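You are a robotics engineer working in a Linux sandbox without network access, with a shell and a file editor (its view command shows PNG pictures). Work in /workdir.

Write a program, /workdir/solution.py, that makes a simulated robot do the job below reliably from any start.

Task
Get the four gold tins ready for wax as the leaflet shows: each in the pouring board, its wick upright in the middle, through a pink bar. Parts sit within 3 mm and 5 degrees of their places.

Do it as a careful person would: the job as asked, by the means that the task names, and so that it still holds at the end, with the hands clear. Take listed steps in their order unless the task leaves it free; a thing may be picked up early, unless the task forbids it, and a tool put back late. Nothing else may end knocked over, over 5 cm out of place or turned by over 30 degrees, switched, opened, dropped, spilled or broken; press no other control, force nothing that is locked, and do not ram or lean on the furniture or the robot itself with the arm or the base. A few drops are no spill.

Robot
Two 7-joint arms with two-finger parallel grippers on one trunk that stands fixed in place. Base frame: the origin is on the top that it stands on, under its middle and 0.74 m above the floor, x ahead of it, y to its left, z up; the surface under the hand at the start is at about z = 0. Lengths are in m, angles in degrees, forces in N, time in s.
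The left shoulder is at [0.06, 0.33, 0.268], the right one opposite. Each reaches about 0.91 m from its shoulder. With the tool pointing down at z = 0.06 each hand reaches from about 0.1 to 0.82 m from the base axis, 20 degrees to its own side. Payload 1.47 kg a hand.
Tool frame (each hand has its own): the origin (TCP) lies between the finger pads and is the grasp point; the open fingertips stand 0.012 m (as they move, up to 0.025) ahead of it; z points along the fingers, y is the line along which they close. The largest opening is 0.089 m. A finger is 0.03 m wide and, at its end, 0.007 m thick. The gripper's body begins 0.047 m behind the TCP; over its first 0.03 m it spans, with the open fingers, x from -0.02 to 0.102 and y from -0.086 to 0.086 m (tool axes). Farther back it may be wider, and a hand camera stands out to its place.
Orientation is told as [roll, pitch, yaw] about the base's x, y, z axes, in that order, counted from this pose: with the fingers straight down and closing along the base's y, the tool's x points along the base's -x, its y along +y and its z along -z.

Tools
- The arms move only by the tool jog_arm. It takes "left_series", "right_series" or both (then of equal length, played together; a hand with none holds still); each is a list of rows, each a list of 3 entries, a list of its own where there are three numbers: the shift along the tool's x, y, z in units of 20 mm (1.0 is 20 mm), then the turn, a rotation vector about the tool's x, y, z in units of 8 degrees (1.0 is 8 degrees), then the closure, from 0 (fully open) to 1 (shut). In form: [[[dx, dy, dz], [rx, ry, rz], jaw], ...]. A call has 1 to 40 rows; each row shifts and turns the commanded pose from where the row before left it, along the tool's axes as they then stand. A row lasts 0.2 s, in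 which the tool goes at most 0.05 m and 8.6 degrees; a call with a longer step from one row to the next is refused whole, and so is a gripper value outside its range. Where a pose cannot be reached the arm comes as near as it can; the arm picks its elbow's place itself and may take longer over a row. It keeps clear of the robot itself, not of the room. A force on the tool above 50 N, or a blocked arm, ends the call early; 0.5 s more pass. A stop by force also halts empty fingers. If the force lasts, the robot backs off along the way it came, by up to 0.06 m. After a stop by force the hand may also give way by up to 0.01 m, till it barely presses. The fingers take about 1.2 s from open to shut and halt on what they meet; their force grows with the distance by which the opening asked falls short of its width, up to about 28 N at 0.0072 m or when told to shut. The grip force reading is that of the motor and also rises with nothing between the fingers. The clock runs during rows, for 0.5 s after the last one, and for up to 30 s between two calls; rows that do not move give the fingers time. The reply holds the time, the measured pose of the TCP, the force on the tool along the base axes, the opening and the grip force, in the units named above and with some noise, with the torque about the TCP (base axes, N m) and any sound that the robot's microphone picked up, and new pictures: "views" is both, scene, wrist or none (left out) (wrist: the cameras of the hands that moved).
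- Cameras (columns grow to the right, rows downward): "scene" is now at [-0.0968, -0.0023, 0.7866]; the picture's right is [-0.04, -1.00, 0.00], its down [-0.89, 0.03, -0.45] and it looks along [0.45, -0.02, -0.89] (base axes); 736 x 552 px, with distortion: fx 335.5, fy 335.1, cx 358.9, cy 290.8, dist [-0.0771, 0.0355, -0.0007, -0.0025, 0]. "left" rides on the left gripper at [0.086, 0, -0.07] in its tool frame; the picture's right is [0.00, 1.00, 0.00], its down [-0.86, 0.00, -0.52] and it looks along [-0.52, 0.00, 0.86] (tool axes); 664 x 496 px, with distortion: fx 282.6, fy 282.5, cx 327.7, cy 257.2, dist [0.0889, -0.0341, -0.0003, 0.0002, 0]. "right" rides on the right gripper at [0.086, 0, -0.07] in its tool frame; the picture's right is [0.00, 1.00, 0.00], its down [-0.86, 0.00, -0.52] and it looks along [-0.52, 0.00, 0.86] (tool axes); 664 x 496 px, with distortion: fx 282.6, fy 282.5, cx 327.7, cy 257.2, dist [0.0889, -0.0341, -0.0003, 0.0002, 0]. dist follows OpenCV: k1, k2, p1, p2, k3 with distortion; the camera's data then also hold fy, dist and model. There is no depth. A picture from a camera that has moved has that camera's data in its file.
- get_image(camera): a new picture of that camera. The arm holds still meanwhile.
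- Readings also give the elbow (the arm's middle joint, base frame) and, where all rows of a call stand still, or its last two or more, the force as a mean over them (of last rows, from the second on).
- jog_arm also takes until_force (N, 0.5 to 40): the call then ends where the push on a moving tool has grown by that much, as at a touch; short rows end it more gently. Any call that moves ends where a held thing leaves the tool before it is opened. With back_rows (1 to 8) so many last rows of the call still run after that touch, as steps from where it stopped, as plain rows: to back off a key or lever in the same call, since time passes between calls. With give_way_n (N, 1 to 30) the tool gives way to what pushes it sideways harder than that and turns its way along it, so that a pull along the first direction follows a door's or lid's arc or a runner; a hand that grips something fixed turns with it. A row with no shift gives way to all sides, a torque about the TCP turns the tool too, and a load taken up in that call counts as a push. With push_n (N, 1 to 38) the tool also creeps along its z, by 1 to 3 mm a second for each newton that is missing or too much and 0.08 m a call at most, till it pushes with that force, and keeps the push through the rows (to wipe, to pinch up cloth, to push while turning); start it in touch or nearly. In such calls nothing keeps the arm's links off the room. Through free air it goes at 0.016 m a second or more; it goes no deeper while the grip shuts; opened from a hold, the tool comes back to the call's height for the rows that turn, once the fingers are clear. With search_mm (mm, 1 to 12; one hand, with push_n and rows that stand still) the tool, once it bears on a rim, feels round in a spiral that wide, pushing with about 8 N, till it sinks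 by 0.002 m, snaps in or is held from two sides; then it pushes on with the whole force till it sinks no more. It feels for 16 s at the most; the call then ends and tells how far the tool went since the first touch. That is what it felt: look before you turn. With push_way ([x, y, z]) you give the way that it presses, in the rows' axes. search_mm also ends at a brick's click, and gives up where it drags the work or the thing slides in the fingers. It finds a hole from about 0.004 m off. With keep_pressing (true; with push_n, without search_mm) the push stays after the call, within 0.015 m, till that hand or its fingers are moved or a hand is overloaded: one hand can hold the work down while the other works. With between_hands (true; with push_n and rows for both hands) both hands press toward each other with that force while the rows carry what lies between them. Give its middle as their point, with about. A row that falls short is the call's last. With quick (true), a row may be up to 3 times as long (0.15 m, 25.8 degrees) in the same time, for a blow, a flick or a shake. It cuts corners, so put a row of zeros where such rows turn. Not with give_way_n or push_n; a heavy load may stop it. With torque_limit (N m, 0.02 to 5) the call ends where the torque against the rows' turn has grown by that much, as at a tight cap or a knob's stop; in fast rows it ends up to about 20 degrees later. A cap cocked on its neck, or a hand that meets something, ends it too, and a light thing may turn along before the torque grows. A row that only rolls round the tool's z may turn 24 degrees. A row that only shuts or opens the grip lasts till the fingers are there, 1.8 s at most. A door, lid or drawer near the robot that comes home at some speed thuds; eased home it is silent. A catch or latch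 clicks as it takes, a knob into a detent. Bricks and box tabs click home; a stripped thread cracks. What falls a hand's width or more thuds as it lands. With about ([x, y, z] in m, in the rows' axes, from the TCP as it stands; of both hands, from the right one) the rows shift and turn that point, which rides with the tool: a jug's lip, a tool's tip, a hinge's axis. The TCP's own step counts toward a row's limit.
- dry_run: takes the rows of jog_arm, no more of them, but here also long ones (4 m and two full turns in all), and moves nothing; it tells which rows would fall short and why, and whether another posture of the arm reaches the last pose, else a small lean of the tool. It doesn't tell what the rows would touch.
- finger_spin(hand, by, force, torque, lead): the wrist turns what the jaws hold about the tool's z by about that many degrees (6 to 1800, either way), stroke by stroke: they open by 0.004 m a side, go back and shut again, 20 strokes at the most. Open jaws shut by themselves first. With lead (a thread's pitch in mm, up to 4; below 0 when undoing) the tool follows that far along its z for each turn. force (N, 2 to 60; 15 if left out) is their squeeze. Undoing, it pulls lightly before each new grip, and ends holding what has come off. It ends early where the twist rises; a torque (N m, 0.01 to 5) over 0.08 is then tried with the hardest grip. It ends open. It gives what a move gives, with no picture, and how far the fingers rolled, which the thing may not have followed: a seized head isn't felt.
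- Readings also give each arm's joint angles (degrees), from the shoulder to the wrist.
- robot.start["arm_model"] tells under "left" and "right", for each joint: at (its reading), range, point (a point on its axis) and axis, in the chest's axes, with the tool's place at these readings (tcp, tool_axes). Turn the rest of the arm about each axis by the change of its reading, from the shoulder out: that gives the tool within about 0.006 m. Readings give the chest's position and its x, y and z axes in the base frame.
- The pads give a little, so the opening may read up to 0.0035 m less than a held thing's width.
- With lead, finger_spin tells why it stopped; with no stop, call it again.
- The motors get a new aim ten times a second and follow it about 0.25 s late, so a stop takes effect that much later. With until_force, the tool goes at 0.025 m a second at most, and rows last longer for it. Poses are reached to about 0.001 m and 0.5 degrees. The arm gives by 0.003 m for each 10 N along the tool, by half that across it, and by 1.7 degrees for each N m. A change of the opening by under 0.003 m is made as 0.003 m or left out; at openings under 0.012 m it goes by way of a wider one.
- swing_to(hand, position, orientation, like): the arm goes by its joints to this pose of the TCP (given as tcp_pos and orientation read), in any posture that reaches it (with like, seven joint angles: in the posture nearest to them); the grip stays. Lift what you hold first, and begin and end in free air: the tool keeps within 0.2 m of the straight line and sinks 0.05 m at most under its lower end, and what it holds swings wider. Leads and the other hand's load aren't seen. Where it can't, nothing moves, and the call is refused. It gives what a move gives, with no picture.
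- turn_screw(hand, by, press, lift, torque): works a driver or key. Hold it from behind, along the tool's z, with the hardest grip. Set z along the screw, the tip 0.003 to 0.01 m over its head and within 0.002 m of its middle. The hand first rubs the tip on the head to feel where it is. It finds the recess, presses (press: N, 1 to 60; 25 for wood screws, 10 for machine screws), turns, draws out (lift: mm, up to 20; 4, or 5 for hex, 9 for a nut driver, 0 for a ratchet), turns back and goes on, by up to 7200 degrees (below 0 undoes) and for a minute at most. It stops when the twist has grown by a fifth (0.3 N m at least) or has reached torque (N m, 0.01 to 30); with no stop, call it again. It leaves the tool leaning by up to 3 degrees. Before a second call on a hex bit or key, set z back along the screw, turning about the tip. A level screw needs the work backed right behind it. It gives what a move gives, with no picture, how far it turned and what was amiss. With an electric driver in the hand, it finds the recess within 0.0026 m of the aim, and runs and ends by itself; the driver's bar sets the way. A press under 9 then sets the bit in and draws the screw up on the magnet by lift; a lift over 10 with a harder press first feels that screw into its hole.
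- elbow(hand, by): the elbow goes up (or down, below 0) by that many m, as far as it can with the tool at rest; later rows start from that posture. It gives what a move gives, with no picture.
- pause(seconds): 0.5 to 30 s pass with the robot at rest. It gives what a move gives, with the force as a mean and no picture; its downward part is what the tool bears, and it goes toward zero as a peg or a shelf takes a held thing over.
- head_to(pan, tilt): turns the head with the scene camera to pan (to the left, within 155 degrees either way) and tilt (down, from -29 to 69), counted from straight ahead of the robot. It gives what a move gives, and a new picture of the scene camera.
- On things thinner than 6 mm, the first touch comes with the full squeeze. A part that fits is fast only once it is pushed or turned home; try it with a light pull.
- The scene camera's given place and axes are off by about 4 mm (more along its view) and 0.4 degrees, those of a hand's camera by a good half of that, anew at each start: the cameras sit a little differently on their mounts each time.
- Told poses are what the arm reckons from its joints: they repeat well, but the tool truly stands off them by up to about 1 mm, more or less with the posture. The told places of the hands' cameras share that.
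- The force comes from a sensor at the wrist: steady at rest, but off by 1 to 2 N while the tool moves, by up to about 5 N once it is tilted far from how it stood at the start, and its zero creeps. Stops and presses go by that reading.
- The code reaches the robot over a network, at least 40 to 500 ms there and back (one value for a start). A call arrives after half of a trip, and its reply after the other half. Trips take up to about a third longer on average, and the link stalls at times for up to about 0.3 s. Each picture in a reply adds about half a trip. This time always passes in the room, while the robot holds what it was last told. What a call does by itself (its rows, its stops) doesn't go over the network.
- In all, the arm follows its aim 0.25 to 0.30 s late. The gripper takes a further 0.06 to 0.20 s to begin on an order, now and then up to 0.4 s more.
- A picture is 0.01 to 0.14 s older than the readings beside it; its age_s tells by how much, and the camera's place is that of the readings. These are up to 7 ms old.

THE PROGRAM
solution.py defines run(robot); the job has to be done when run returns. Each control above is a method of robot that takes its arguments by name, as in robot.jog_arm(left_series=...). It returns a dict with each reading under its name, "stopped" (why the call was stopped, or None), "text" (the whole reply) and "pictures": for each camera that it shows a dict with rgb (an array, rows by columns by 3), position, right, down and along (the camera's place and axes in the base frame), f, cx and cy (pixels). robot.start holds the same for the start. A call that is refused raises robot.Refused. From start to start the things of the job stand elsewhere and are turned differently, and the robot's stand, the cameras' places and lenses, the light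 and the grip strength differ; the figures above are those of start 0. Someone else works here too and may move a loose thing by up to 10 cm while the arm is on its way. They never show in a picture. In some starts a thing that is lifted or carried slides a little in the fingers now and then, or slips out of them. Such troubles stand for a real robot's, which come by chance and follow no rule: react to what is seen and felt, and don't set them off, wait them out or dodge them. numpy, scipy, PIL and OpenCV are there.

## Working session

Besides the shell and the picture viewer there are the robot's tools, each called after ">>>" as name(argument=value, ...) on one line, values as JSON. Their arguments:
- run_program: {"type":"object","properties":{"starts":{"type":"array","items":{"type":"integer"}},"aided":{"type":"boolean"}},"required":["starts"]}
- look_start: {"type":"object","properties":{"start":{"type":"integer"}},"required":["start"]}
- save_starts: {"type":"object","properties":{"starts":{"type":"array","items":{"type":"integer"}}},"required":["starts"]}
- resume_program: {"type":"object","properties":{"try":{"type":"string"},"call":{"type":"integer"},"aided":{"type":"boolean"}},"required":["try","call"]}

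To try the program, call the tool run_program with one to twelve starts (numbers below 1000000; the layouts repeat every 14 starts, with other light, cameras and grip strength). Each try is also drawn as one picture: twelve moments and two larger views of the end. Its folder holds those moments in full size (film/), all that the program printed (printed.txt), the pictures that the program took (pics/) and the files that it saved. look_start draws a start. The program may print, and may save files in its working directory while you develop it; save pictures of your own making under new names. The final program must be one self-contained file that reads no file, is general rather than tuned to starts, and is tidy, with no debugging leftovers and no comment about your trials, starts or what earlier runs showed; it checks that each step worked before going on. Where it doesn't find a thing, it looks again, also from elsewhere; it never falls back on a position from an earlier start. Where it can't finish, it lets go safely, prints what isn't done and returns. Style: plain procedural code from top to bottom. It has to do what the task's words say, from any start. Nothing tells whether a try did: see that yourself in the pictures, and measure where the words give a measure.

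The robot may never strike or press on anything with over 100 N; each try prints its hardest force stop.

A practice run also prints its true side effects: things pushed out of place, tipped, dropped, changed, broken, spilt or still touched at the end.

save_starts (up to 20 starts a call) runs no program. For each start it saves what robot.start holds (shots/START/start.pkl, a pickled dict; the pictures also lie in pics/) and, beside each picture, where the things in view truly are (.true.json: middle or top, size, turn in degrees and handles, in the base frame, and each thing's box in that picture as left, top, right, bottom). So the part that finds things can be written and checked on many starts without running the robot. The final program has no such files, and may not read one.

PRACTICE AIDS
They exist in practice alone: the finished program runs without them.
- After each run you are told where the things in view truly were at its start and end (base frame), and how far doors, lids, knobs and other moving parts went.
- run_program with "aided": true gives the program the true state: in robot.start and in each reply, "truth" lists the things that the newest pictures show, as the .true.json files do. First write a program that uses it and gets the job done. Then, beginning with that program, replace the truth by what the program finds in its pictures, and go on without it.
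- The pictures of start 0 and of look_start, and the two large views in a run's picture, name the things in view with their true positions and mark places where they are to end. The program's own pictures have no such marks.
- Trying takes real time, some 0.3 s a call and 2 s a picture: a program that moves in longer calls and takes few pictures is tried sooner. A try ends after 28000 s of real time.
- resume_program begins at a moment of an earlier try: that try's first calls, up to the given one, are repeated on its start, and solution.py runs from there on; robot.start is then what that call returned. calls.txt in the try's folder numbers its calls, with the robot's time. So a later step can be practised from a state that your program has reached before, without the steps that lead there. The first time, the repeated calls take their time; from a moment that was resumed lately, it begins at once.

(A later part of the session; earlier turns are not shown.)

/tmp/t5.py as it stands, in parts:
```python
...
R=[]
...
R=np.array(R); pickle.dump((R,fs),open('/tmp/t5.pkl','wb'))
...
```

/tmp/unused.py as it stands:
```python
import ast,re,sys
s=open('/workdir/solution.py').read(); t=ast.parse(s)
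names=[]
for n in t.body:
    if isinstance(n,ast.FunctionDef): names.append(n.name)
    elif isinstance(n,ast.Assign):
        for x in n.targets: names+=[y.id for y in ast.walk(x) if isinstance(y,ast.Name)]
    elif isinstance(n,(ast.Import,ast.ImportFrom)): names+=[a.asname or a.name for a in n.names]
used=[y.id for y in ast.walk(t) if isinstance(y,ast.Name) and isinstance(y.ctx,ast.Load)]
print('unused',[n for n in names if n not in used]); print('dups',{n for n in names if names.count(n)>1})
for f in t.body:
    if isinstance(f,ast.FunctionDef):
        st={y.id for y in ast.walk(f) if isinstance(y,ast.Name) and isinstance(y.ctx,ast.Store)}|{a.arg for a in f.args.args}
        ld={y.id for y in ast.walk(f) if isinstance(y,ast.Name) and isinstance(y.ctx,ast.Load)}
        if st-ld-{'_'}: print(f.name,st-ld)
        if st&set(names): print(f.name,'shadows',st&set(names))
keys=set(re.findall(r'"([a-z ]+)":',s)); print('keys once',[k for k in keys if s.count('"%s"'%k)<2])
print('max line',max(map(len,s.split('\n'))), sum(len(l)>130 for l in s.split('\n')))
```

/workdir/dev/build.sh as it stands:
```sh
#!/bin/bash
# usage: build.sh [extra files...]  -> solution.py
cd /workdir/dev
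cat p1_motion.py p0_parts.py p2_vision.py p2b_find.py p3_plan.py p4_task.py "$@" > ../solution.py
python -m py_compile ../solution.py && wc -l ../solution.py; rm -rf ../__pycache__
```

```bash
cd /workdir; dev/build.sh; python /tmp/unused.py; awk 'length>130' solution.py | wc -l; grep -n "open(\|pickle\|truth\|#" solution.py; md5sum solution.py
```

```text
1526 ../solution.py
unused ['run']
dups set()
keys once []
max line 130 0
0
16:# ---------------------------------------------------------------- poses
105:# ---------------------------------------------------------------- the arms
212:# ---------------------------------------------------------------- the things, each in its own frame (origin under its middle)
308:# ---------------------------------------------------------------- pictures
481:# ---------------------------------------------------------------- finding things in pictures
760:# ---------------------------------------------------------------- planning grips and ways
1022:# ---------------------------------------------------------------- looking round
1201:# ---------------------------------------------------------------- checking
1259:# ---------------------------------------------------------------- taking and putting
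1437:# ---------------------------------------------------------------- the job
e9683891dd8455eef919e79cf9055014  solution.py
```

>>> run_program(starts=[98,99,100,101,102,103,104,105,106,107,108,109])

```text
start 98: the program ran to its end; ended at 462 s after 257 calls; force stops 0; side effects: none; picture: runs/024_start98/film.png
truly, at the start (base frame, m): pouring board middle [0.284, -0.129, 0.011], turned -96.0 degrees; gold tin middle [0.239, 0.311, 0.027], turned 89.0 degrees; waxed wick middle [0.196, -0.303, 0.043], turned -90.0 degrees; wick bar middle [0.171, -0.434, 0.011], turned 4.0 degrees; gold tin middle [0.353, 0.343, 0.027], turned -50.0 degrees; waxed wick middle [0.252, -0.303, 0.043], turned -90.0 degrees; wick bar middle [0.252, -0.4, 0.014], turned -90.0 degrees; gold tin middle [0.234, 0.231, 0.027], turned -90.0 degrees; waxed wick middle [0.308, -0.303, 0.043], turned -90.0 degrees; wick bar middle [0.308, -0.4, 0.014], turned -90.0 degrees; gold tin middle [0.381, 0.221, 0.026], turned -100.0 degrees; waxed wick middle [0.364, -0.303, 0.043], turned -90.0 degrees; wick bar middle [0.405, -0.368, 0.011], turned -154.0 degrees; wick leaflet middle [0.526, -0.082, 0.133], turned -93.0 degrees; wick board middle [0.28, -0.365, 0.003], turned -90.0 degrees; kraft card bundle middle [0.6, -0.46, 0.017], turned -88.0 degrees
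truly, at the end (base frame, m): pouring board middle [0.284, -0.129, 0.011], turned -96.0 degrees; gold tin middle [0.337, -0.087, 0.033], turned 34.0 degrees; waxed wick middle [0.232, -0.17, 0.053], turned -57.0 degrees; wick bar middle [0.232, -0.171, 0.056], turned 83.0 degrees; gold tin middle [0.242, -0.075, 0.033], turned -132.0 degrees; waxed wick middle [0.243, -0.076, 0.053], turned -37.0 degrees; wick bar middle [0.328, -0.181, 0.056], turned -96.0 degrees; gold tin middle [0.232, -0.171, 0.033], turned -123.0 degrees; waxed wick middle [0.337, -0.087, 0.053], turned -56.0 degrees; wick bar middle [0.243, -0.075, 0.056], turned -96.0 degrees; gold tin middle [0.327, -0.181, 0.033], turned -139.0 degrees; waxed wick middle [0.327, -0.18, 0.053], turned -70.0 degrees; wick bar middle [0.338, -0.086, 0.056], turned -96.0 degrees; wick board middle [0.28, -0.365, 0.003], turned -90.0 degrees

start 99: the program ran to its end; ended at 515 s after 324 calls; force stops 0; side effects: none; picture: runs/024_start99/film.png
truly, at the start (base frame, m): pouring board middle [0.291, -0.086, 0.011], turned -91.0 degrees; waxed wick middle [0.203, -0.253, 0.043], turned -93.0 degrees; wick bar middle [0.19, -0.322, 0.014], turned -105.0 degrees; gold tin middle [0.363, 0.372, 0.027], turned -151.0 degrees; waxed wick middle [0.259, -0.256, 0.043], turned -93.0 degrees; wick bar middle [0.254, -0.353, 0.014], turned -93.0 degrees; gold tin middle [0.239, 0.282, 0.027], turned -88.0 degrees; waxed wick middle [0.315, -0.259, 0.043], turned -93.0 degrees; wick bar middle [0.313, -0.342, 0.014], turned 119.0 degrees; gold tin middle [0.334, 0.248, 0.027], turned -30.0 degrees; waxed wick middle [0.371, -0.262, 0.043], turned -93.0 degrees; wick bar middle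 [0.394, -0.401, 0.011], turned -11.0 degrees; wick leaflet middle [0.554, -0.06, 0.133], turned -86.0 degrees; wick board middle [0.283, -0.319, 0.003], turned -93.0 degrees; kraft card bundle middle [0.6, -0.41, 0.017], turned -88.0 degrees
truly, at the end (base frame, m): pouring board middle [0.291, -0.086, 0.011], turned -91.0 degrees; gold tin middle [0.245, -0.037, 0.033], turned 50.0 degrees; waxed wick middle [0.339, -0.135, 0.053], turned -79.0 degrees; wick bar middle [0.341, -0.038, 0.056], turned -91.0 degrees; gold tin middle [0.34, -0.039, 0.033], turned 146.0 degrees; waxed wick middle [0.34, -0.039, 0.053], turned -51.0 degrees; wick bar middle [0.339, -0.135, 0.056], turned -91.0 degrees; gold tin middle [0.243, -0.134, 0.033], turned -131.0 degrees; waxed wick middle [0.245, -0.037, 0.053], turned -49.0 degrees; wick bar middle [0.245, -0.036, 0.056], turned -91.0 degrees; gold tin middle [0.339, -0.135, 0.033], turned -83.0 degrees; waxed wick middle [0.243, -0.134, 0.053], turned -66.0 degrees; wick bar middle [0.243, -0.133, 0.056], turned 89.0 degrees

start 100: the program ran to its end; ended at 478 s after 276 calls; force stops 0; side effects: none; picture: runs/024_start100/film.png
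truly, at the start (base frame, m): pouring board middle [0.343, -0.14, 0.011], turned -88.0 degrees; gold tin middle [0.264, 0.371, 0.026], turned 28.0 degrees; waxed wick middle [0.246, -0.303, 0.043], turned -90.0 degrees; wick bar middle [0.241, -0.365, 0.014], turned 148.0 degrees; gold tin middle [0.432, 0.375, 0.025], turned -92.0 degrees; waxed wick middle [0.302, -0.303, 0.043], turned -90.0 degrees; wick bar middle [0.302, -0.4, 0.014], turned -90.0 degrees; gold tin middle [0.272, 0.244, 0.027], turned -11.0 degrees; waxed wick middle [0.358, -0.303, 0.043], turned -90.0 degrees; wick bar middle [0.358, -0.4, 0.014], turned -90.0 degrees; gold tin middle [0.43, 0.196, 0.026], turned 167.0 degrees; waxed wick middle [0.439, -0.312, 0.043], turned -10.0 degrees; wick bar middle [0.431, -0.429, 0.011], turned -34.0 degrees; wick leaflet middle [0.609, -0.104, 0.133], turned -89.0 degrees; wick board middle [0.33, -0.365, 0.003], turned -90.0 degrees; kraft card bundle middle [0.65, -0.46, 0.017], turned -88.0 degrees
truly, at the end (base frame, m): pouring board middle [0.343, -0.14, 0.011], turned -88.0 degrees; gold tin middle [0.389, -0.091, 0.033], turned -43.0 degrees; waxed wick middle [0.391, -0.186, 0.053], turned -74.0 degrees; wick bar middle [0.39, -0.091, 0.056], turned 91.0 degrees; gold tin middle [0.294, -0.093, 0.033], turned -178.0 degrees; waxed wick middle [0.294, -0.093, 0.053], turned -60.0 degrees; wick bar middle [0.392, -0.187, 0.056], turned -89.0 degrees; gold tin middle [0.297, -0.189, 0.033], turned -56.0 degrees; waxed wick middle [0.389, -0.092, 0.053], turned -61.0 degrees; wick bar middle [0.294, -0.093, 0.056], turned -88.0 degrees; gold tin middle [0.392, -0.186, 0.033], turned 130.0 degrees; waxed wick middle [0.297, -0.189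, 0.053], turned 21.0 degrees; wick bar middle [0.297, -0.189, 0.056], turned -88.0 degrees

start 101: the program ran to its end; ended at 536 s after 310 calls; force stops 0; side effects: none; picture: runs/024_start101/film.png
truly, at the start (base frame, m): pouring board middle [0.324, -0.087, 0.011], turned -78.0 degrees; gold tin middle [0.247, 0.403, 0.027], turned -137.0 degrees; waxed wick middle [0.253, -0.253, 0.043], turned -92.0 degrees; wick bar middle [0.196, -0.385, 0.008], turned 87.0 degrees; gold tin middle [0.38, 0.346, 0.027], turned -148.0 degrees; waxed wick middle [0.309, -0.256, 0.043], turned -92.0 degrees; wick bar middle [0.312, -0.33, 0.014], turned -85.0 degrees; gold tin middle [0.271, 0.309, 0.027], turned 121.0 degrees; waxed wick middle [0.365, -0.258, 0.043], turned -92.0 degrees; wick bar middle [0.361, -0.355, 0.014], turned -92.0 degrees; gold tin middle [0.361, 0.241, 0.027], turned -177.0 degrees; waxed wick middle [0.421, -0.261, 0.043], turned -92.0 degrees; wick bar middle [0.449, -0.35, 0.011], turned -7.0 degrees; wick leaflet middle [0.614, -0.04, 0.133], turned -90.0 degrees; wick board middle [0.335, -0.319, 0.003], turned -92.0 degrees; kraft card bundle middle [0.65, -0.41, 0.017], turned -88.0 degrees
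truly, at the end (base frame, m): pouring board middle [0.324, -0.087, 0.011], turned -78.0 degrees; gold tin middle [0.268, -0.05, 0.033], turned 145.0 degrees; waxed wick middle [0.383, -0.124, 0.053], turned -71.0 degrees; wick bar middle [0.288, -0.144, 0.056], turned 101.0 degrees; gold tin middle [0.361, -0.031, 0.033], turned 163.0 degrees; waxed wick middle [0.362, -0.03, 0.053], turned -52.0 degrees; wick bar middle [0.362, -0.031, 0.056], turned -78.0 degrees; gold tin middle [0.288, -0.145, 0.033], turned 57.0 degrees; waxed wick middle [0.268, -0.049, 0.053], turned -59.0 degrees; wick bar middle [0.269, -0.049, 0.056], turned 102.0 degrees; gold tin middle [0.382, -0.124, 0.033], turned 135.0 degrees; waxed wick middle [0.288, -0.145, 0.053], turned -67.0 degrees; wick bar middle [0.382, -0.124, 0.056], turned 102.0 degrees

start 102: the program ran to its end; ended at 391 s after 256 calls; force stops 0; side effects: none; picture: runs/024_start102/film.png
truly, at the start (base frame, m): pouring board middle [0.335, -0.106, 0.011], turned -89.0 degrees; gold tin middle [0.261, 0.353, 0.027], turned 95.0 degrees; waxed wick middle [0.246, -0.303, 0.043], turned -90.0 degrees; wick bar middle [0.211, -0.437, 0.011], turned -171.0 degrees; gold tin middle [0.408, 0.35, 0.027], turned -28.0 degrees; waxed wick middle [0.302, -0.303, 0.043], turned -90.0 degrees; wick bar middle [0.302, -0.4, 0.014], turned -90.0 degrees; gold tin middle [0.28, 0.245, 0.027], turned 100.0 degrees; waxed wick middle [0.358, -0.303, 0.043], turned -90.0 degrees; wick bar middle [0.358, -0.4, 0.014], turned -90.0 degrees; gold tin middle [0.382, 0.243, 0.027], turned -86.0 degrees; waxed wick middle [0.414, -0.303, 0.043], turned -90.0 degrees; wick bar middle [0.444,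 -0.39, 0.011], turned 164.0 degrees; wick leaflet middle [0.576, -0.082, 0.133], turned -92.0 degrees; wick board middle [0.33, -0.365, 0.003], turned -90.0 degrees; kraft card bundle middle [0.65, -0.46, 0.017], turned -88.0 degrees
truly, at the end (base frame, m): pouring board middle [0.335, -0.106, 0.011], turned -89.0 degrees; gold tin middle [0.287, -0.06, 0.033], turned 36.0 degrees; waxed wick middle [0.289, -0.155, 0.053], turned -58.0 degrees; wick bar middle [0.289, -0.155, 0.056], turned -90.0 degrees; gold tin middle [0.383, -0.057, 0.033], turned -86.0 degrees; waxed wick middle [0.287, -0.06, 0.053], turned -47.0 degrees; wick bar middle [0.287, -0.06, 0.056], turned -90.0 degrees; gold tin middle [0.289, -0.155, 0.033], turned 57.0 degrees; waxed wick middle [0.384, -0.058, 0.053], turned -49.0 degrees; wick bar middle [0.384, -0.057, 0.056], turned -89.0 degrees; gold tin middle [0.385, -0.154, 0.033], turned -129.0 degrees; waxed wick middle [0.386, -0.154, 0.053], turned -73.0 degrees; wick bar middle [0.386, -0.155, 0.056], turned 91.0 degrees

start 103: the program ran to its end; ended at 371 s after 255 calls; force stops 0; side effects: none; picture: runs/024_start103/film.png
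truly, at the start (base frame, m): pouring board middle [0.32, -0.091, 0.011], turned -93.0 degrees; gold tin middle [0.272, 0.394, 0.027], turned 136.0 degrees; waxed wick middle [0.256, -0.255, 0.043], turned -87.0 degrees; wick bar middle [0.233, -0.322, 0.011], turned 131.0 degrees; gold tin middle [0.386, 0.421, 0.026], turned 83.0 degrees; waxed wick middle [0.312, -0.252, 0.043], turned -87.0 degrees; wick bar middle [0.316, -0.349, 0.014], turned -87.0 degrees; gold tin middle [0.291, 0.239, 0.027], turned -172.0 degrees; waxed wick middle [0.368, -0.25, 0.043], turned -87.0 degrees; wick bar middle [0.372, -0.346, 0.014], turned -87.0 degrees; gold tin middle [0.399, 0.251, 0.027], turned -146.0 degrees; waxed wick middle [0.423, -0.247, 0.043], turned -87.0 degrees; wick bar middle [0.442, -0.404, 0.011], turned -26.0 degrees; wick leaflet middle [0.599, -0.097, 0.133], turned -89.0 degrees; wick board middle [0.342, -0.313, 0.003], turned -87.0 degrees
truly, at the end (base frame, m): pouring board middle [0.32, -0.091, 0.011], turned -93.0 degrees; gold tin middle [0.371, -0.046, 0.033], turned 70.0 degrees; waxed wick middle [0.366, -0.141, 0.053], turned -75.0 degrees; wick bar middle [0.371, -0.046, 0.056], turned 86.0 degrees; gold tin middle [0.274, -0.042, 0.033], turned 4.0 degrees; waxed wick middle [0.37, -0.047, 0.053], turned -57.0 degrees; wick bar middle [0.274, -0.041, 0.056], turned -93.0 degrees; gold tin middle [0.366, -0.141, 0.033], turned 154.0 degrees; waxed wick middle [0.275, -0.042, 0.053], turned -58.0 degrees; wick bar middle [0.365, -0.141, 0.056], turned -93.0 degrees; gold tin middle [0.27, -0.136, 0.033], turned 153.0 degrees; waxed wick middle [0.27, -0.136, 0.053], turned -60.0 degrees; wick bar middle [0.27, -0.136, 0.056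], turned 87.0 degrees

start 104: the program ran to its end; ended at 406 s after 264 calls; force stops 0; side effects: none; picture: runs/024_start104/film.png
truly, at the start (base frame, m): pouring board middle [0.335, -0.08, 0.011], turned -87.0 degrees; gold tin middle [0.274, 0.41, 0.027], turned 145.0 degrees; waxed wick middle [0.246, -0.253, 0.043], turned -90.0 degrees; gold tin middle [0.406, 0.396, 0.027], turned 126.0 degrees; waxed wick middle [0.302, -0.253, 0.043], turned -90.0 degrees; wick bar middle [0.295, -0.322, 0.014], turned -67.0 degrees; gold tin middle [0.266, 0.307, 0.027], turned -106.0 degrees; waxed wick middle [0.358, -0.253, 0.043], turned -90.0 degrees; wick bar middle [0.358, -0.35, 0.014], turned -90.0 degrees; gold tin middle [0.388, 0.266, 0.027], turned 138.0 degrees; waxed wick middle [0.414, -0.253, 0.043], turned -90.0 degrees; wick bar middle [0.369, -0.48, 0.008], turned -42.0 degrees; wick leaflet middle [0.596, -0.035, 0.133], turned -90.0 degrees; wick board middle [0.33, -0.315, 0.003], turned -90.0 degrees; kraft card bundle middle [0.65, -0.41, 0.017], turned -88.0 degrees
truly, at the end (base frame, m): pouring board middle [0.335, -0.08, 0.011], turned -87.0 degrees; gold tin middle [0.285, -0.034, 0.033], turned 76.0 degrees; waxed wick middle [0.29, -0.13, 0.053], turned -72.0 degrees; wick bar middle [0.386, -0.126, 0.056], turned -87.0 degrees; gold tin middle [0.381, -0.029, 0.033], turned 68.0 degrees; waxed wick middle [0.286, -0.035, 0.053], turned -60.0 degrees; wick bar middle [0.382, -0.028, 0.056], turned -87.0 degrees; gold tin middle [0.29, -0.13, 0.033], turned -162.0 degrees; waxed wick middle [0.381, -0.029, 0.053], turned -48.0 degrees; wick bar middle [0.286, -0.034, 0.056], turned -87.0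 degrees; gold tin middle [0.385, -0.125, 0.033], turned 85.0 degrees; waxed wick middle [0.385, -0.126, 0.053], turned -92.0 degrees; wick bar middle [0.29, -0.129, 0.056], turned -87.0 degrees

start 105: the program ran to its end; ended at 480 s after 256 calls; force stops 0; side effects: none; picture: runs/024_start105/film.png
truly, at the start (base frame, m): pouring board middle [0.284, -0.101, 0.011], turned -71.0 degrees; gold tin middle [0.181, 0.37, 0.026], turned 33.0 degrees; waxed wick middle [0.196, -0.303, 0.043], turned -90.0 degrees; wick bar middle [0.18, -0.371, 0.011], turned -10.0 degrees; gold tin middle [0.364, 0.369, 0.027], turned 7.0 degrees; waxed wick middle [0.252, -0.303, 0.043], turned -90.0 degrees; wick bar middle [0.252, -0.4, 0.014], turned -90.0 degrees; gold tin middle [0.254, 0.242, 0.027], turned -77.0 degrees; waxed wick middle [0.308, -0.303, 0.043], turned -90.0 degrees; wick bar middle [0.308, -0.4, 0.014], turned -90.0 degrees; gold tin middle [0.355, 0.28, 0.027], turned 94.0 degrees; waxed wick middle [0.364, -0.303, 0.043], turned -90.0 degrees; wick bar middle [0.414, -0.419, 0.011], turned 33.0 degrees; wick leaflet middle [0.561, -0.07, 0.133], turned -90.0 degrees; kraft card bundle middle [0.6, -0.46, 0.017], turned -88.0 degrees; wick board middle [0.28, -0.365, 0.003], turned -90.0 degrees
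truly, at the end (base frame, m): pouring board middle [0.284, -0.101, 0.011], turned -71.0 degrees; gold tin middle [0.223, -0.071, 0.033], turned -83.0 degrees; waxed wick middle [0.255, -0.162, 0.053], turned -60.0 degrees; wick bar middle [0.313, -0.04, 0.056], turned 109.0 degrees; gold tin middle [0.314, -0.04, 0.033], turned -52.0 degrees; waxed wick middle [0.346, -0.13, 0.053], turned -56.0 degrees; wick bar middle [0.223, -0.071, 0.056], turned -71.0 degrees; gold tin middle [0.346, -0.13, 0.033], turned -113.0 degrees; waxed wick middle [0.314, -0.04, 0.053], turned -44.0 degrees; wick bar middle [0.346, -0.129, 0.056], turned -71.0 degrees; gold tin middle [0.254, -0.162, 0.033], turned 40.0 degrees; waxed wick middle [0.223, -0.071, 0.053], turned -36.0 degrees; wick bar middle [0.256, -0.161, 0.056], turned 110.0 degrees; wick board middle [0.28, -0.365, 0.003], turned -90.0 degrees

start 106: the program ran to its end; ended at 368 s after 258 calls; force stops 0; side effects: none; picture: runs/024_start106/film.png
truly, at the start (base frame, m): pouring board middle [0.341, -0.097, 0.011], turned -83.0 degrees; gold tin middle [0.261, 0.402, 0.027], turned -59.0 degrees; waxed wick middle [0.246, -0.253, 0.043], turned -90.0 degrees; wick bar middle [0.169, -0.295, 0.008], turned -71.0 degrees; gold tin middle [0.376, 0.369, 0.027], turned -90.0 degrees; waxed wick middle [0.302, -0.253, 0.043], turned -90.0 degrees; wick bar middle [0.302, -0.35, 0.014], turned -90.0 degrees; gold tin middle [0.269, 0.254, 0.027], turned 113.0 degrees; waxed wick middle [0.358, -0.253, 0.043], turned -90.0 degrees; wick bar middle [0.365, -0.304, 0.014], turned -164.0 degrees; gold tin middle [0.383, 0.266, 0.027], turned -133.0 degrees; waxed wick middle [0.414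, -0.253, 0.043], turned -90.0 degrees; wick bar middle [0.449, -0.327, 0.011], turned -54.0 degrees; wick leaflet middle [0.6, -0.063, 0.133], turned -90.0 degrees; wick board middle [0.33, -0.315, 0.003], turned -90.0 degrees; tin board middle [0.33, 0.325, 0.003], turned -90.0 degrees
truly, at the end (base frame, m): pouring board middle [0.341, -0.097, 0.011], turned -83.0 degrees; gold tin middle [0.289, -0.055, 0.033], turned -125.0 degrees; waxed wick middle [0.3, -0.15, 0.053], turned -70.0 degrees; wick bar middle [0.3, -0.15, 0.056], turned -85.0 degrees; gold tin middle [0.383, -0.043, 0.033], turned -145.0 degrees; waxed wick middle [0.289, -0.055, 0.053], turned -64.0 degrees; wick bar middle [0.395, -0.138, 0.056], turned -83.0 degrees; gold tin middle [0.396, -0.138, 0.033], turned 78.0 degrees; waxed wick middle [0.384, -0.044, 0.053], turned -45.0 degrees; wick bar middle [0.384, -0.044, 0.056], turned -83.0 degrees; gold tin middle [0.299, -0.15, 0.033], turned 175.0 degrees; waxed wick middle [0.396, -0.139, 0.053], turned -68.0 degrees; wick bar middle [0.29, -0.054, 0.056], turned 97.0 degrees

start 107: the program ran to its end; ended at 501 s after 345 calls; force stops 0; side effects: none; picture: runs/024_start107/film.png
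truly, at the start (base frame, m): pouring board middle [0.326, -0.084, 0.011], turned -93.0 degrees; gold tin middle [0.263, 0.412, 0.027], turned -148.0 degrees; waxed wick middle [0.246, -0.253, 0.043], turned -90.0 degrees; wick bar middle [0.195, -0.299, 0.008], turned -76.0 degrees; gold tin middle [0.428, 0.348, 0.026], turned -81.0 degrees; waxed wick middle [0.302, -0.253, 0.043], turned -90.0 degrees; wick bar middle [0.302, -0.35, 0.014], turned -90.0 degrees; gold tin middle [0.268, 0.232, 0.026], turned -161.0 degrees; waxed wick middle [0.358, -0.253, 0.043], turned -90.0 degrees; wick bar middle [0.358, -0.35, 0.014], turned -90.0 degrees; gold tin middle [0.399, 0.245, 0.027], turned -3.0 degrees; waxed wick middle [0.414, -0.253, 0.043], turned -90.0 degrees; wick bar middle [0.437, -0.437, 0.011], turned 88.0 degrees; wick leaflet middle [0.598, -0.072, 0.133], turned -84.0 degrees; wick board middle [0.33, -0.315, 0.003], turned -90.0 degrees
truly, at the end (base frame, m): pouring board middle [0.326, -0.084, 0.011], turned -93.0 degrees; gold tin middle [0.281, -0.033, 0.033], turned 122.0 degrees; waxed wick middle [0.372, -0.133, 0.053], turned -105.0 degrees; wick bar middle [0.377, -0.038, 0.056], turned -93.0 degrees; gold tin middle [0.377, -0.038, 0.033], turned -142.0 degrees; waxed wick middle [0.377, -0.039, 0.053], turned -59.0 degrees; wick bar middle [0.281, -0.033, 0.056], turned -93.0 degrees; gold tin middle [0.372, -0.134, 0.033], turned 121.0 degrees; waxed wick middle [0.281, -0.034, 0.053], turned -53.0 degrees; wick bar middle [0.372, -0.134, 0.056], turned -93.0 degrees; gold tin middle [0.276, -0.129, 0.033], turned -51.0 degrees; waxed wick middle [0.276, -0.129, 0.053], turned -68.0 degrees; wick bar middle [0.277, -0.129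, 0.056], turned 87.0 degrees

start 108: the program ran to its end; ended at 474 s after 262 calls; force stops 0; side effects: none; picture: runs/024_start108/film.png
truly, at the start (base frame, m): pouring board middle [0.34, -0.154, 0.011], turned -112.0 degrees; gold tin middle [0.254, 0.322, 0.026], turned 35.0 degrees; waxed wick middle [0.253, -0.354, 0.043], turned -95.0 degrees; wick bar middle [0.212, -0.417, 0.011], turned -22.0 degrees; gold tin middle [0.374, 0.273, 0.027], turned -88.0 degrees; waxed wick middle [0.309, -0.358, 0.043], turned -95.0 degrees; wick bar middle [0.301, -0.455, 0.014], turned -95.0 degrees; gold tin middle [0.259, 0.226, 0.027], turned 58.0 degrees; waxed wick middle [0.364, -0.363, 0.043], turned -95.0 degrees; wick bar middle [0.356, -0.46, 0.014], turned -95.0 degrees; gold tin middle [0.432, 0.168, 0.026], turned 49.0 degrees; waxed wick middle [0.42, -0.368, 0.043], turned -95.0 degrees; wick bar middle [0.428, -0.47, 0.011], turned -35.0 degrees; wick leaflet middle [0.595, -0.157, 0.133], turned -92.0 degrees; wick board middle [0.331, -0.423, 0.003], turned -95.0 degrees; tin board middle [0.33, 0.228, 0.003], turned -88.0 degrees
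truly, at the end (base frame, m): pouring board middle [0.34, -0.154, 0.011], turned -112.0 degrees; gold tin middle [0.312, -0.091, 0.033], turned -29.0 degrees; waxed wick middle [0.368, -0.216, 0.053], turned -69.0 degrees; wick bar middle [0.402, -0.127, 0.056], turned -112.0 degrees; gold tin middle [0.278, -0.18, 0.033], turned -138.0 degrees; waxed wick middle [0.403, -0.128, 0.053], turned -59.0 degrees; wick bar middle [0.313, -0.091, 0.056], turned -112.0 degrees; gold tin middle [0.403, -0.127, 0.033], turned 33.0 degrees; waxed wick middle [0.312, -0.09, 0.053], turned -41.0 degrees; wick bar middle [0.367, -0.215, 0.056], turned -111.0 degrees; gold tin middle [0.367, -0.216, 0.033], turned 16.0 degrees; waxed wick middle [0.278, -0.18, 0.053], turned -57.0 degrees; wick bar middle [0.279, -0.18, 0.056], turned 69.0 degrees; wick board middle [0.331, -0.423, 0.003], turned -95.0 degrees

start 109: the program ran to its end; ended at 431 s after 261 calls; force stops 0; side effects: none; picture: runs/024_start109/film.png
truly, at the start (base frame, m): pouring board middle [0.272, -0.094, 0.011], turned -96.0 degrees; gold tin middle [0.234, 0.372, 0.026], turned 115.0 degrees; waxed wick middle [0.204, -0.303, 0.043], turned -88.0 degrees; gold tin middle [0.326, 0.319, 0.027], turned -90.0 degrees; waxed wick middle [0.26, -0.301, 0.043], turned -88.0 degrees; wick bar middle [0.263, -0.398, 0.014], turned -88.0 degrees; gold tin middle [0.234, 0.231, 0.027], turned -90.0 degrees; waxed wick middle [0.316, -0.3, 0.043], turned -88.0 degrees; wick bar middle [0.319, -0.397, 0.014], turned -88.0 degrees; gold tin middle [0.385, 0.227, 0.026], turned 124.0 degrees; waxed wick middle [0.372, -0.298, 0.043], turned -88.0 degrees; wick bar middle [0.384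, -0.493, 0.008], turned -90.0 degrees; wick leaflet middle [0.552, -0.082, 0.133], turned -89.0 degrees; wick board middle [0.29, -0.362, 0.003], turned -88.0 degrees; kraft card bundle middle [0.6, -0.46, 0.017], turned -88.0 degrees
truly, at the end (base frame, m): pouring board middle [0.272, -0.094, 0.011], turned -96.0 degrees; gold tin middle [0.229, -0.042, 0.033], turned 48.0 degrees; waxed wick middle [0.315, -0.147, 0.053], turned -73.0 degrees; wick bar middle [0.315, -0.147, 0.056], turned -96.0 degrees; gold tin middle [0.326, -0.053, 0.033], turned -153.0 degrees; waxed wick middle [0.327, -0.053, 0.053], turned -48.0 degrees; wick bar middle [0.326, -0.053, 0.056], turned -96.0 degrees; gold tin middle [0.315, -0.148, 0.033], turned -113.0 degrees; waxed wick middle [0.229, -0.042, 0.053], turned -32.0 degrees; wick bar middle [0.23, -0.041, 0.056], turned -96.0 degrees; gold tin middle [0.22, -0.137, 0.033], turned 59.0 degrees; waxed wick middle [0.22, -0.137, 0.053], turned -50.0 degrees; wick bar middle [0.22, -0.136, 0.056], turned 84.0 degrees
```

```bash
cd /workdir; ls runs/024_start98; for d in runs/024_start*; do echo $d: $(cat $d/printed.txt | head -5); done; head -c 600 runs/024_start98/calls.txt
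```

```text
calls.txt
film
film.png
pics
printed.txt
solution.py
runs/024_start100:
runs/024_start101:
runs/024_start102:
runs/024_start103:
runs/024_start104:
runs/024_start105:
runs/024_start106:
runs/024_start107:
runs/024_start108:
runs/024_start109:
runs/024_start98:
runs/024_start99:
1 6.7 s jog_arm
2 9.9 s jog_arm
3 10.3 s get_image
4 12.7 s dry_run
5 19.2 s jog_arm
6 19.5 s get_image
7 20.1 s dry_run
8 22.3 s jog_arm
9 22.6 s get_image
10 23.1 s dry_run
11 26.8 s jog_arm
12 27.1 s get_image
13 27.7 s dry_run
14 31.4 s jog_arm
15 31.7 s get_image
16 44.2 s jog_arm
17 44.5 s dry_run
18 51.2 s jog_arm
19 51.5 s get_image
20 52.1 s dry_run
21 56.4 s jog_arm
22 56.7 s get_image
23 57.2 s dry_run
24 60.9 s jog_arm
25 61.2 s get_image
26 61.7 s dry_run
27 66.0 s jog_arm
28 66.3 s get_image
29 69.2 s dry_run
30 77.7 s jog_arm
31 78.1 s get_image
32 79.2 s dry_run
33 80.2 s jog_a
```

View /workdir/runs/024_start107/film.png

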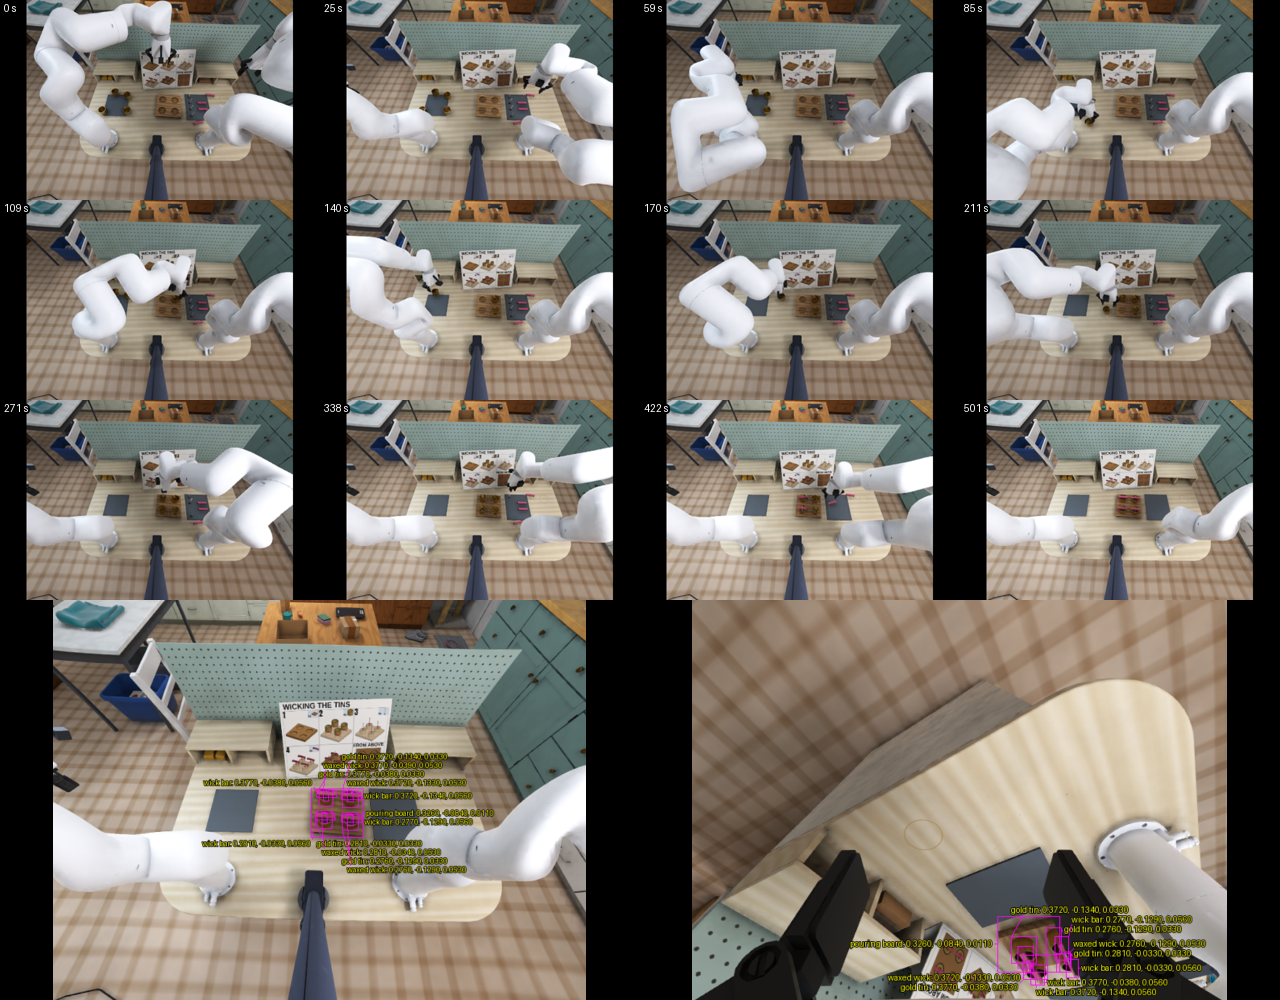

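```bash
cd /workdir; cat > /tmp/meas.py <<'EOF'
import numpy as np
# board x y yaw | 4 x (tin x y, wick x y, bar x y yaw), mm ; all z were 33 / 53 / 56
D={
98:"284 -129 -96|337 -87 232 -170 232 -171 83|242 -75 243 -76 328 -181 -96|232 -171 337 -87 243 -75 -96|327 -181 327 -180 338 -86 -96",
99:"291 -86 -91|245 -37 339 -135 341 -38 -91|340 -39 340 -39 339 -135 -91|243 -134 245 -37 245 -36 -91|339 -135 243 -134 243 -133 89",
100:"343 -140 -88|389 -91 391 -186 390 -91 91|294 -93 294 -93 392 -187 -89|297 -189 389 -92 294 -93 -88|392 -186 297 -189 297 -189 -88",
101:"324 -87 -78|268 -50 383 -124 288 -144 101|361 -31 362 -30 362 -31 -78|288 -145 268 -49 269 -49 102|382 -124 288 -145 382 -124 102",
102:"335 -106 -89|287 -60 289 -155 289 -155 -90|383 -57 287 -60 287 -60 -90|289 -155 384 -58 384 -57 -89|385 -154 386 -154 386 -155 91",
103:"320 -91 -93|371 -46 366 -141 371 -46 86|274 -42 370 -47 274 -41 -93|366 -141 275 -42 365 -141 -93|270 -136 270 -136 270 -136 87",
104:"335 -80 -87|285 -34 290 -130 386 -126 -87|381 -29 286 -35 382 -28 -87|290 -130 381 -29 286 -34 -87|385 -125 385 -126 290 -129 -87",
105:"284 -101 -71|223 -71 255 -162 313 -40 109|314 -40 346 -130 223 -71 -71|346 -130 314 -40 346 -129 -71|254 -162 223 -71 256 -161 110",
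106:"341 -97 -83|289 -55 300 -150 300 -150 -85|383 -43 289 -55 395 -138 -83|396 -138 384 -44 384 -44 -83|299 -150 396 -139 290 -54 97",
107:"326 -84 -93|281 -33 372 -133 377 -38 -93|377 -38 377 -39 281 -33 -93|372 -134 281 -34 372 -134 -93|276 -129 276 -129 277 -129 87",
108:"340 -154 -112|312 -91 368 -216 402 -127 -112|278 -180 403 -128 313 -91 -112|403 -127 312 -90 367 -215 -111|367 -216 278 -180 279 -180 69",
109:"272 -94 -96|229 -42 315 -147 315 -147 -96|326 -53 327 -53 326 -53 -96|315 -148 229 -42 230 -41 -96|220 -137 220 -137 220 -136 84",
}
import sys
if len(sys.argv)>1: exec(open(sys.argv[1]).read())
for s,t in D.items():
    p=[list(map(float,x.split())) for x in t.split('|')]; b=p[0]; A=np.array(p[1:]); a=np.radians(b[2]); R=np.array([[np.cos(a),-np.sin(a)],[np.sin(a),np.cos(a)]])
    P=np.array([[48,48],[-48,48],[48,-48],[-48,-48]])@R.T+b[:2]
    d=lambda Q,P=P:np.linalg.norm(P[:,None]-Q[None],axis=2).min(1).max()
    print(s,'worst mm from pocket: tin %.1f wick %.1f bar %.1f | from tin: wick %.1f bar %.1f | bar twist %.0f deg'%(d(A[:,:2]),d(A[:,2:4]),d(A[:,4:6]),d(A[:,2:4],A[:,:2]),d(A[:,4:6],A[:,:2]),np.abs((A[:,6]-b[2]+90)%180-90).max()))
EOF
python /tmp/meas.py
python - <<'EOF'
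import glob,cv2,numpy as np
ims=[]
for s in range(98,110):
    f=sorted(glob.glob('/workdir/runs/024_start%d/pics/*.png'%s))[-1]
    im=cv2.imread(f)[::-1,::-1].copy(); im=cv2.resize(im,(498,372),interpolation=cv2.INTER_AREA); cv2.putText(im,str(s),(5,25),0,0.8,(0,255,255),2); ims.append(im)
cv2.imwrite('/tmp/a.png',np.vstack([np.hstack(ims[i:i+4]) for i in (0,4,8)]))
EOF
```

```text
98 worst mm from pocket: tin 1.4 wick 1.9 bar 2.1 | from tin: wick 1.4 bar 1.4 | bar twist 1 deg
99 worst mm from pocket: tin 1.2 wick 1.2 bar 1.6 | from tin: wick 0.0 bar 1.4 | bar twist 0 deg
100 worst mm from pocket: tin 1.0 wick 1.7 bar 1.0 | from tin: wick 1.0 bar 1.0 | bar twist 1 deg
101 worst mm from pocket: tin 1.4 wick 2.1 bar 2.2 | from tin: wick 1.4 bar 1.4 | bar twist 1 deg
102 worst mm from pocket: tin 1.4 wick 2.3 bar 2.8 | from tin: wick 1.4 bar 1.4 | bar twist 1 deg
103 worst mm from pocket: tin 1.6 wick 1.5 bar 0.7 | from tin: wick 1.4 bar 1.0 | bar twist 1 deg
104 worst mm from pocket: tin 0.8 wick 1.5 bar 2.2 | from tin: wick 1.4 bar 1.4 | bar twist 0 deg
105 worst mm from pocket: tin 1.2 wick 1.2 bar 2.0 | from tin: wick 1.0 bar 2.2 | bar twist 1 deg
106 worst mm from pocket: tin 1.7 wick 1.5 bar 2.8 | from tin: wick 1.4 bar 1.4 | bar twist 2 deg
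107 worst mm from pocket: tin 0.8 wick 1.6 bar 1.5 | from tin: wick 1.0 bar 1.0 | bar twist 0 deg
108 worst mm from pocket: tin 1.6 wick 2.1 bar 1.6 | from tin: wick 1.0 bar 1.0 | bar twist 1 deg
109 worst mm from pocket: tin 2.1 wick 2.8 bar 2.1 | from tin: wick 1.0 bar 1.4 | bar twist 0 deg
```

View /tmp/a.png

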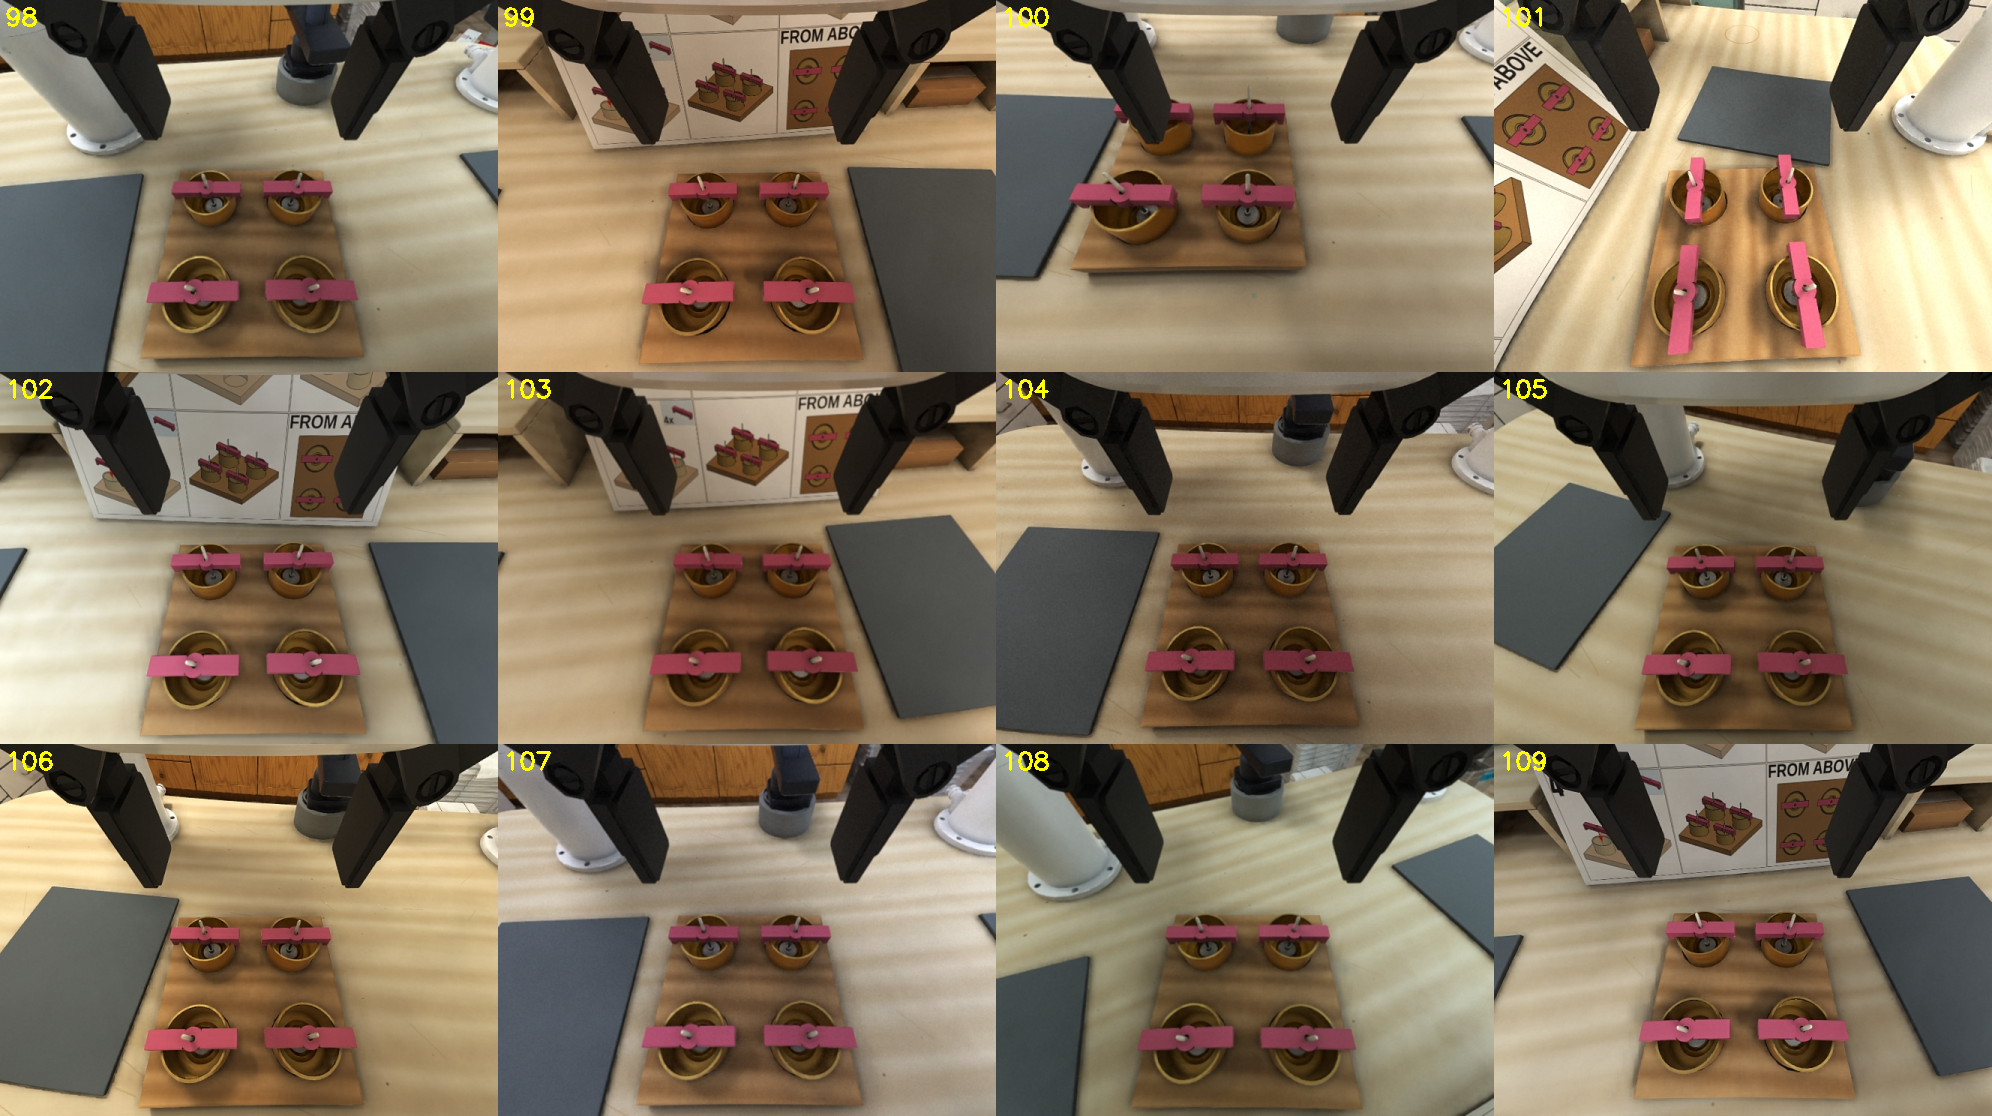

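```bash
cd /workdir; cat >> /tmp/meas.py <<'EOF'
E={k:[] for k in ('tin','wick','bar')}
for s,t in D.items():
    p=[list(map(float,x.split())) for x in t.split('|')]; b=p[0]; A=np.array(p[1:]); a=np.radians(b[2]); R=np.array([[np.cos(a),-np.sin(a)],[np.sin(a),np.cos(a)]])
    P=np.array([[48,48],[-48,48],[48,-48],[-48,-48]])@R.T+b[:2]
    for k,Q in zip(E,(A[:,:2],A[:,2:4],A[:,4:6])):
        E[k]+=list(Q[np.linalg.norm(P[:,None]-Q[None],axis=2).argmin(1)]-P)
for k in E: print(k,len(E[k]),'mean',np.mean(E[k],0).round(2),'sd',np.std(E[k],0).round(2))
EOF
python /tmp/meas.py | tail -3
for s in $(seq 98 109); do echo $s $(ls runs/024_start$s/pics/*.png | wc -l) $(awk '{print $4}' runs/024_start$s/calls.txt | sort | uniq -c | tr '\n' ' '); done; ls runs/024_start99/pics | head -8
```

```text
tin 48 mean [0.46 0.04] sd [0.58 0.68]
wick 48 mean [ 0.67 -0.04] sd [0.78 0.82]
bar 48 mean [0.81 0.29] sd [0.73 0.79]
98 63 47 dry_run 60 get_image 150 jog_arm
99 80 60 dry_run 77 get_image 187 jog_arm
100 69 53 dry_run 66 get_image 156 jog_arm 1 swing_to
101 75 65 dry_run 72 get_image 171 jog_arm 2 pause
102 63 47 dry_run 60 get_image 149 jog_arm
103 63 47 dry_run 60 get_image 148 jog_arm
104 65 47 dry_run 62 get_image 155 jog_arm
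105 63 47 dry_run 60 get_image 148 jog_arm 1 swing_to
106 63 47 dry_run 60 get_image 150 jog_arm 1 swing_to
107 87 70 dry_run 84 get_image 188 jog_arm 3 pause
108 65 48 dry_run 62 get_image 152 jog_arm
109 64 47 dry_run 61 get_image 153 jog_arm
000_left.json
000_left.png
000_right.json
000_right.png
000_scene.json
000_scene.png
004_scene.json
004_scene.png
```

```bash
cd /workdir; cat > /tmp/seq.py <<'EOF'
import sys,glob,cv2,numpy as np,re
run=sys.argv[1]
fs=sorted(glob.glob('/workdir/runs/%s/pics/*.png'%run))[3:]
a,b=(int(sys.argv[2]),int(sys.argv[3])) if len(sys.argv)>2 else (0,len(fs))
w=int(sys.argv[4]) if len(sys.argv)>4 else 200
ims=[]
for i,f in list(enumerate(fs))[a:b]:
    im=cv2.imread(f)[::-1,::-1].copy(); im=cv2.resize(im,(w,w*3//4),interpolation=cv2.INTER_AREA); cv2.putText(im,str(i),(3,16),0,0.6,(0,255,255),2); ims.append(im)
n=2000//w
while len(ims)%n: ims.append(ims[0]*0)
cv2.imwrite(sys.argv[5] if len(sys.argv)>5 else '/tmp/a.png',np.vstack([np.hstack(ims[i:i+n]) for i in range(0,len(ims),n)]))
EOF
for s in 99 100 101 107; do echo $s; awk '{if($4=="get_image")n++; if($4=="pause"||$4=="swing_to")print $0, "after pic", n-1}' runs/024_start$s/calls.txt; done; python /tmp/seq.py 024_start107 0 90 200 /tmp/a.png;  python /tmp/seq.py 024_start99 0 90 200 /tmp/b.png
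```

```text
99
100
120 233.5 s swing_to after pic 30
101
208 363.9 s pause after pic 48
250 439.4 s pause after pic 58
107
89 152.7 s pause after pic 23
131 208.6 s pause after pic 33
291 423.5 s pause after pic 70
```

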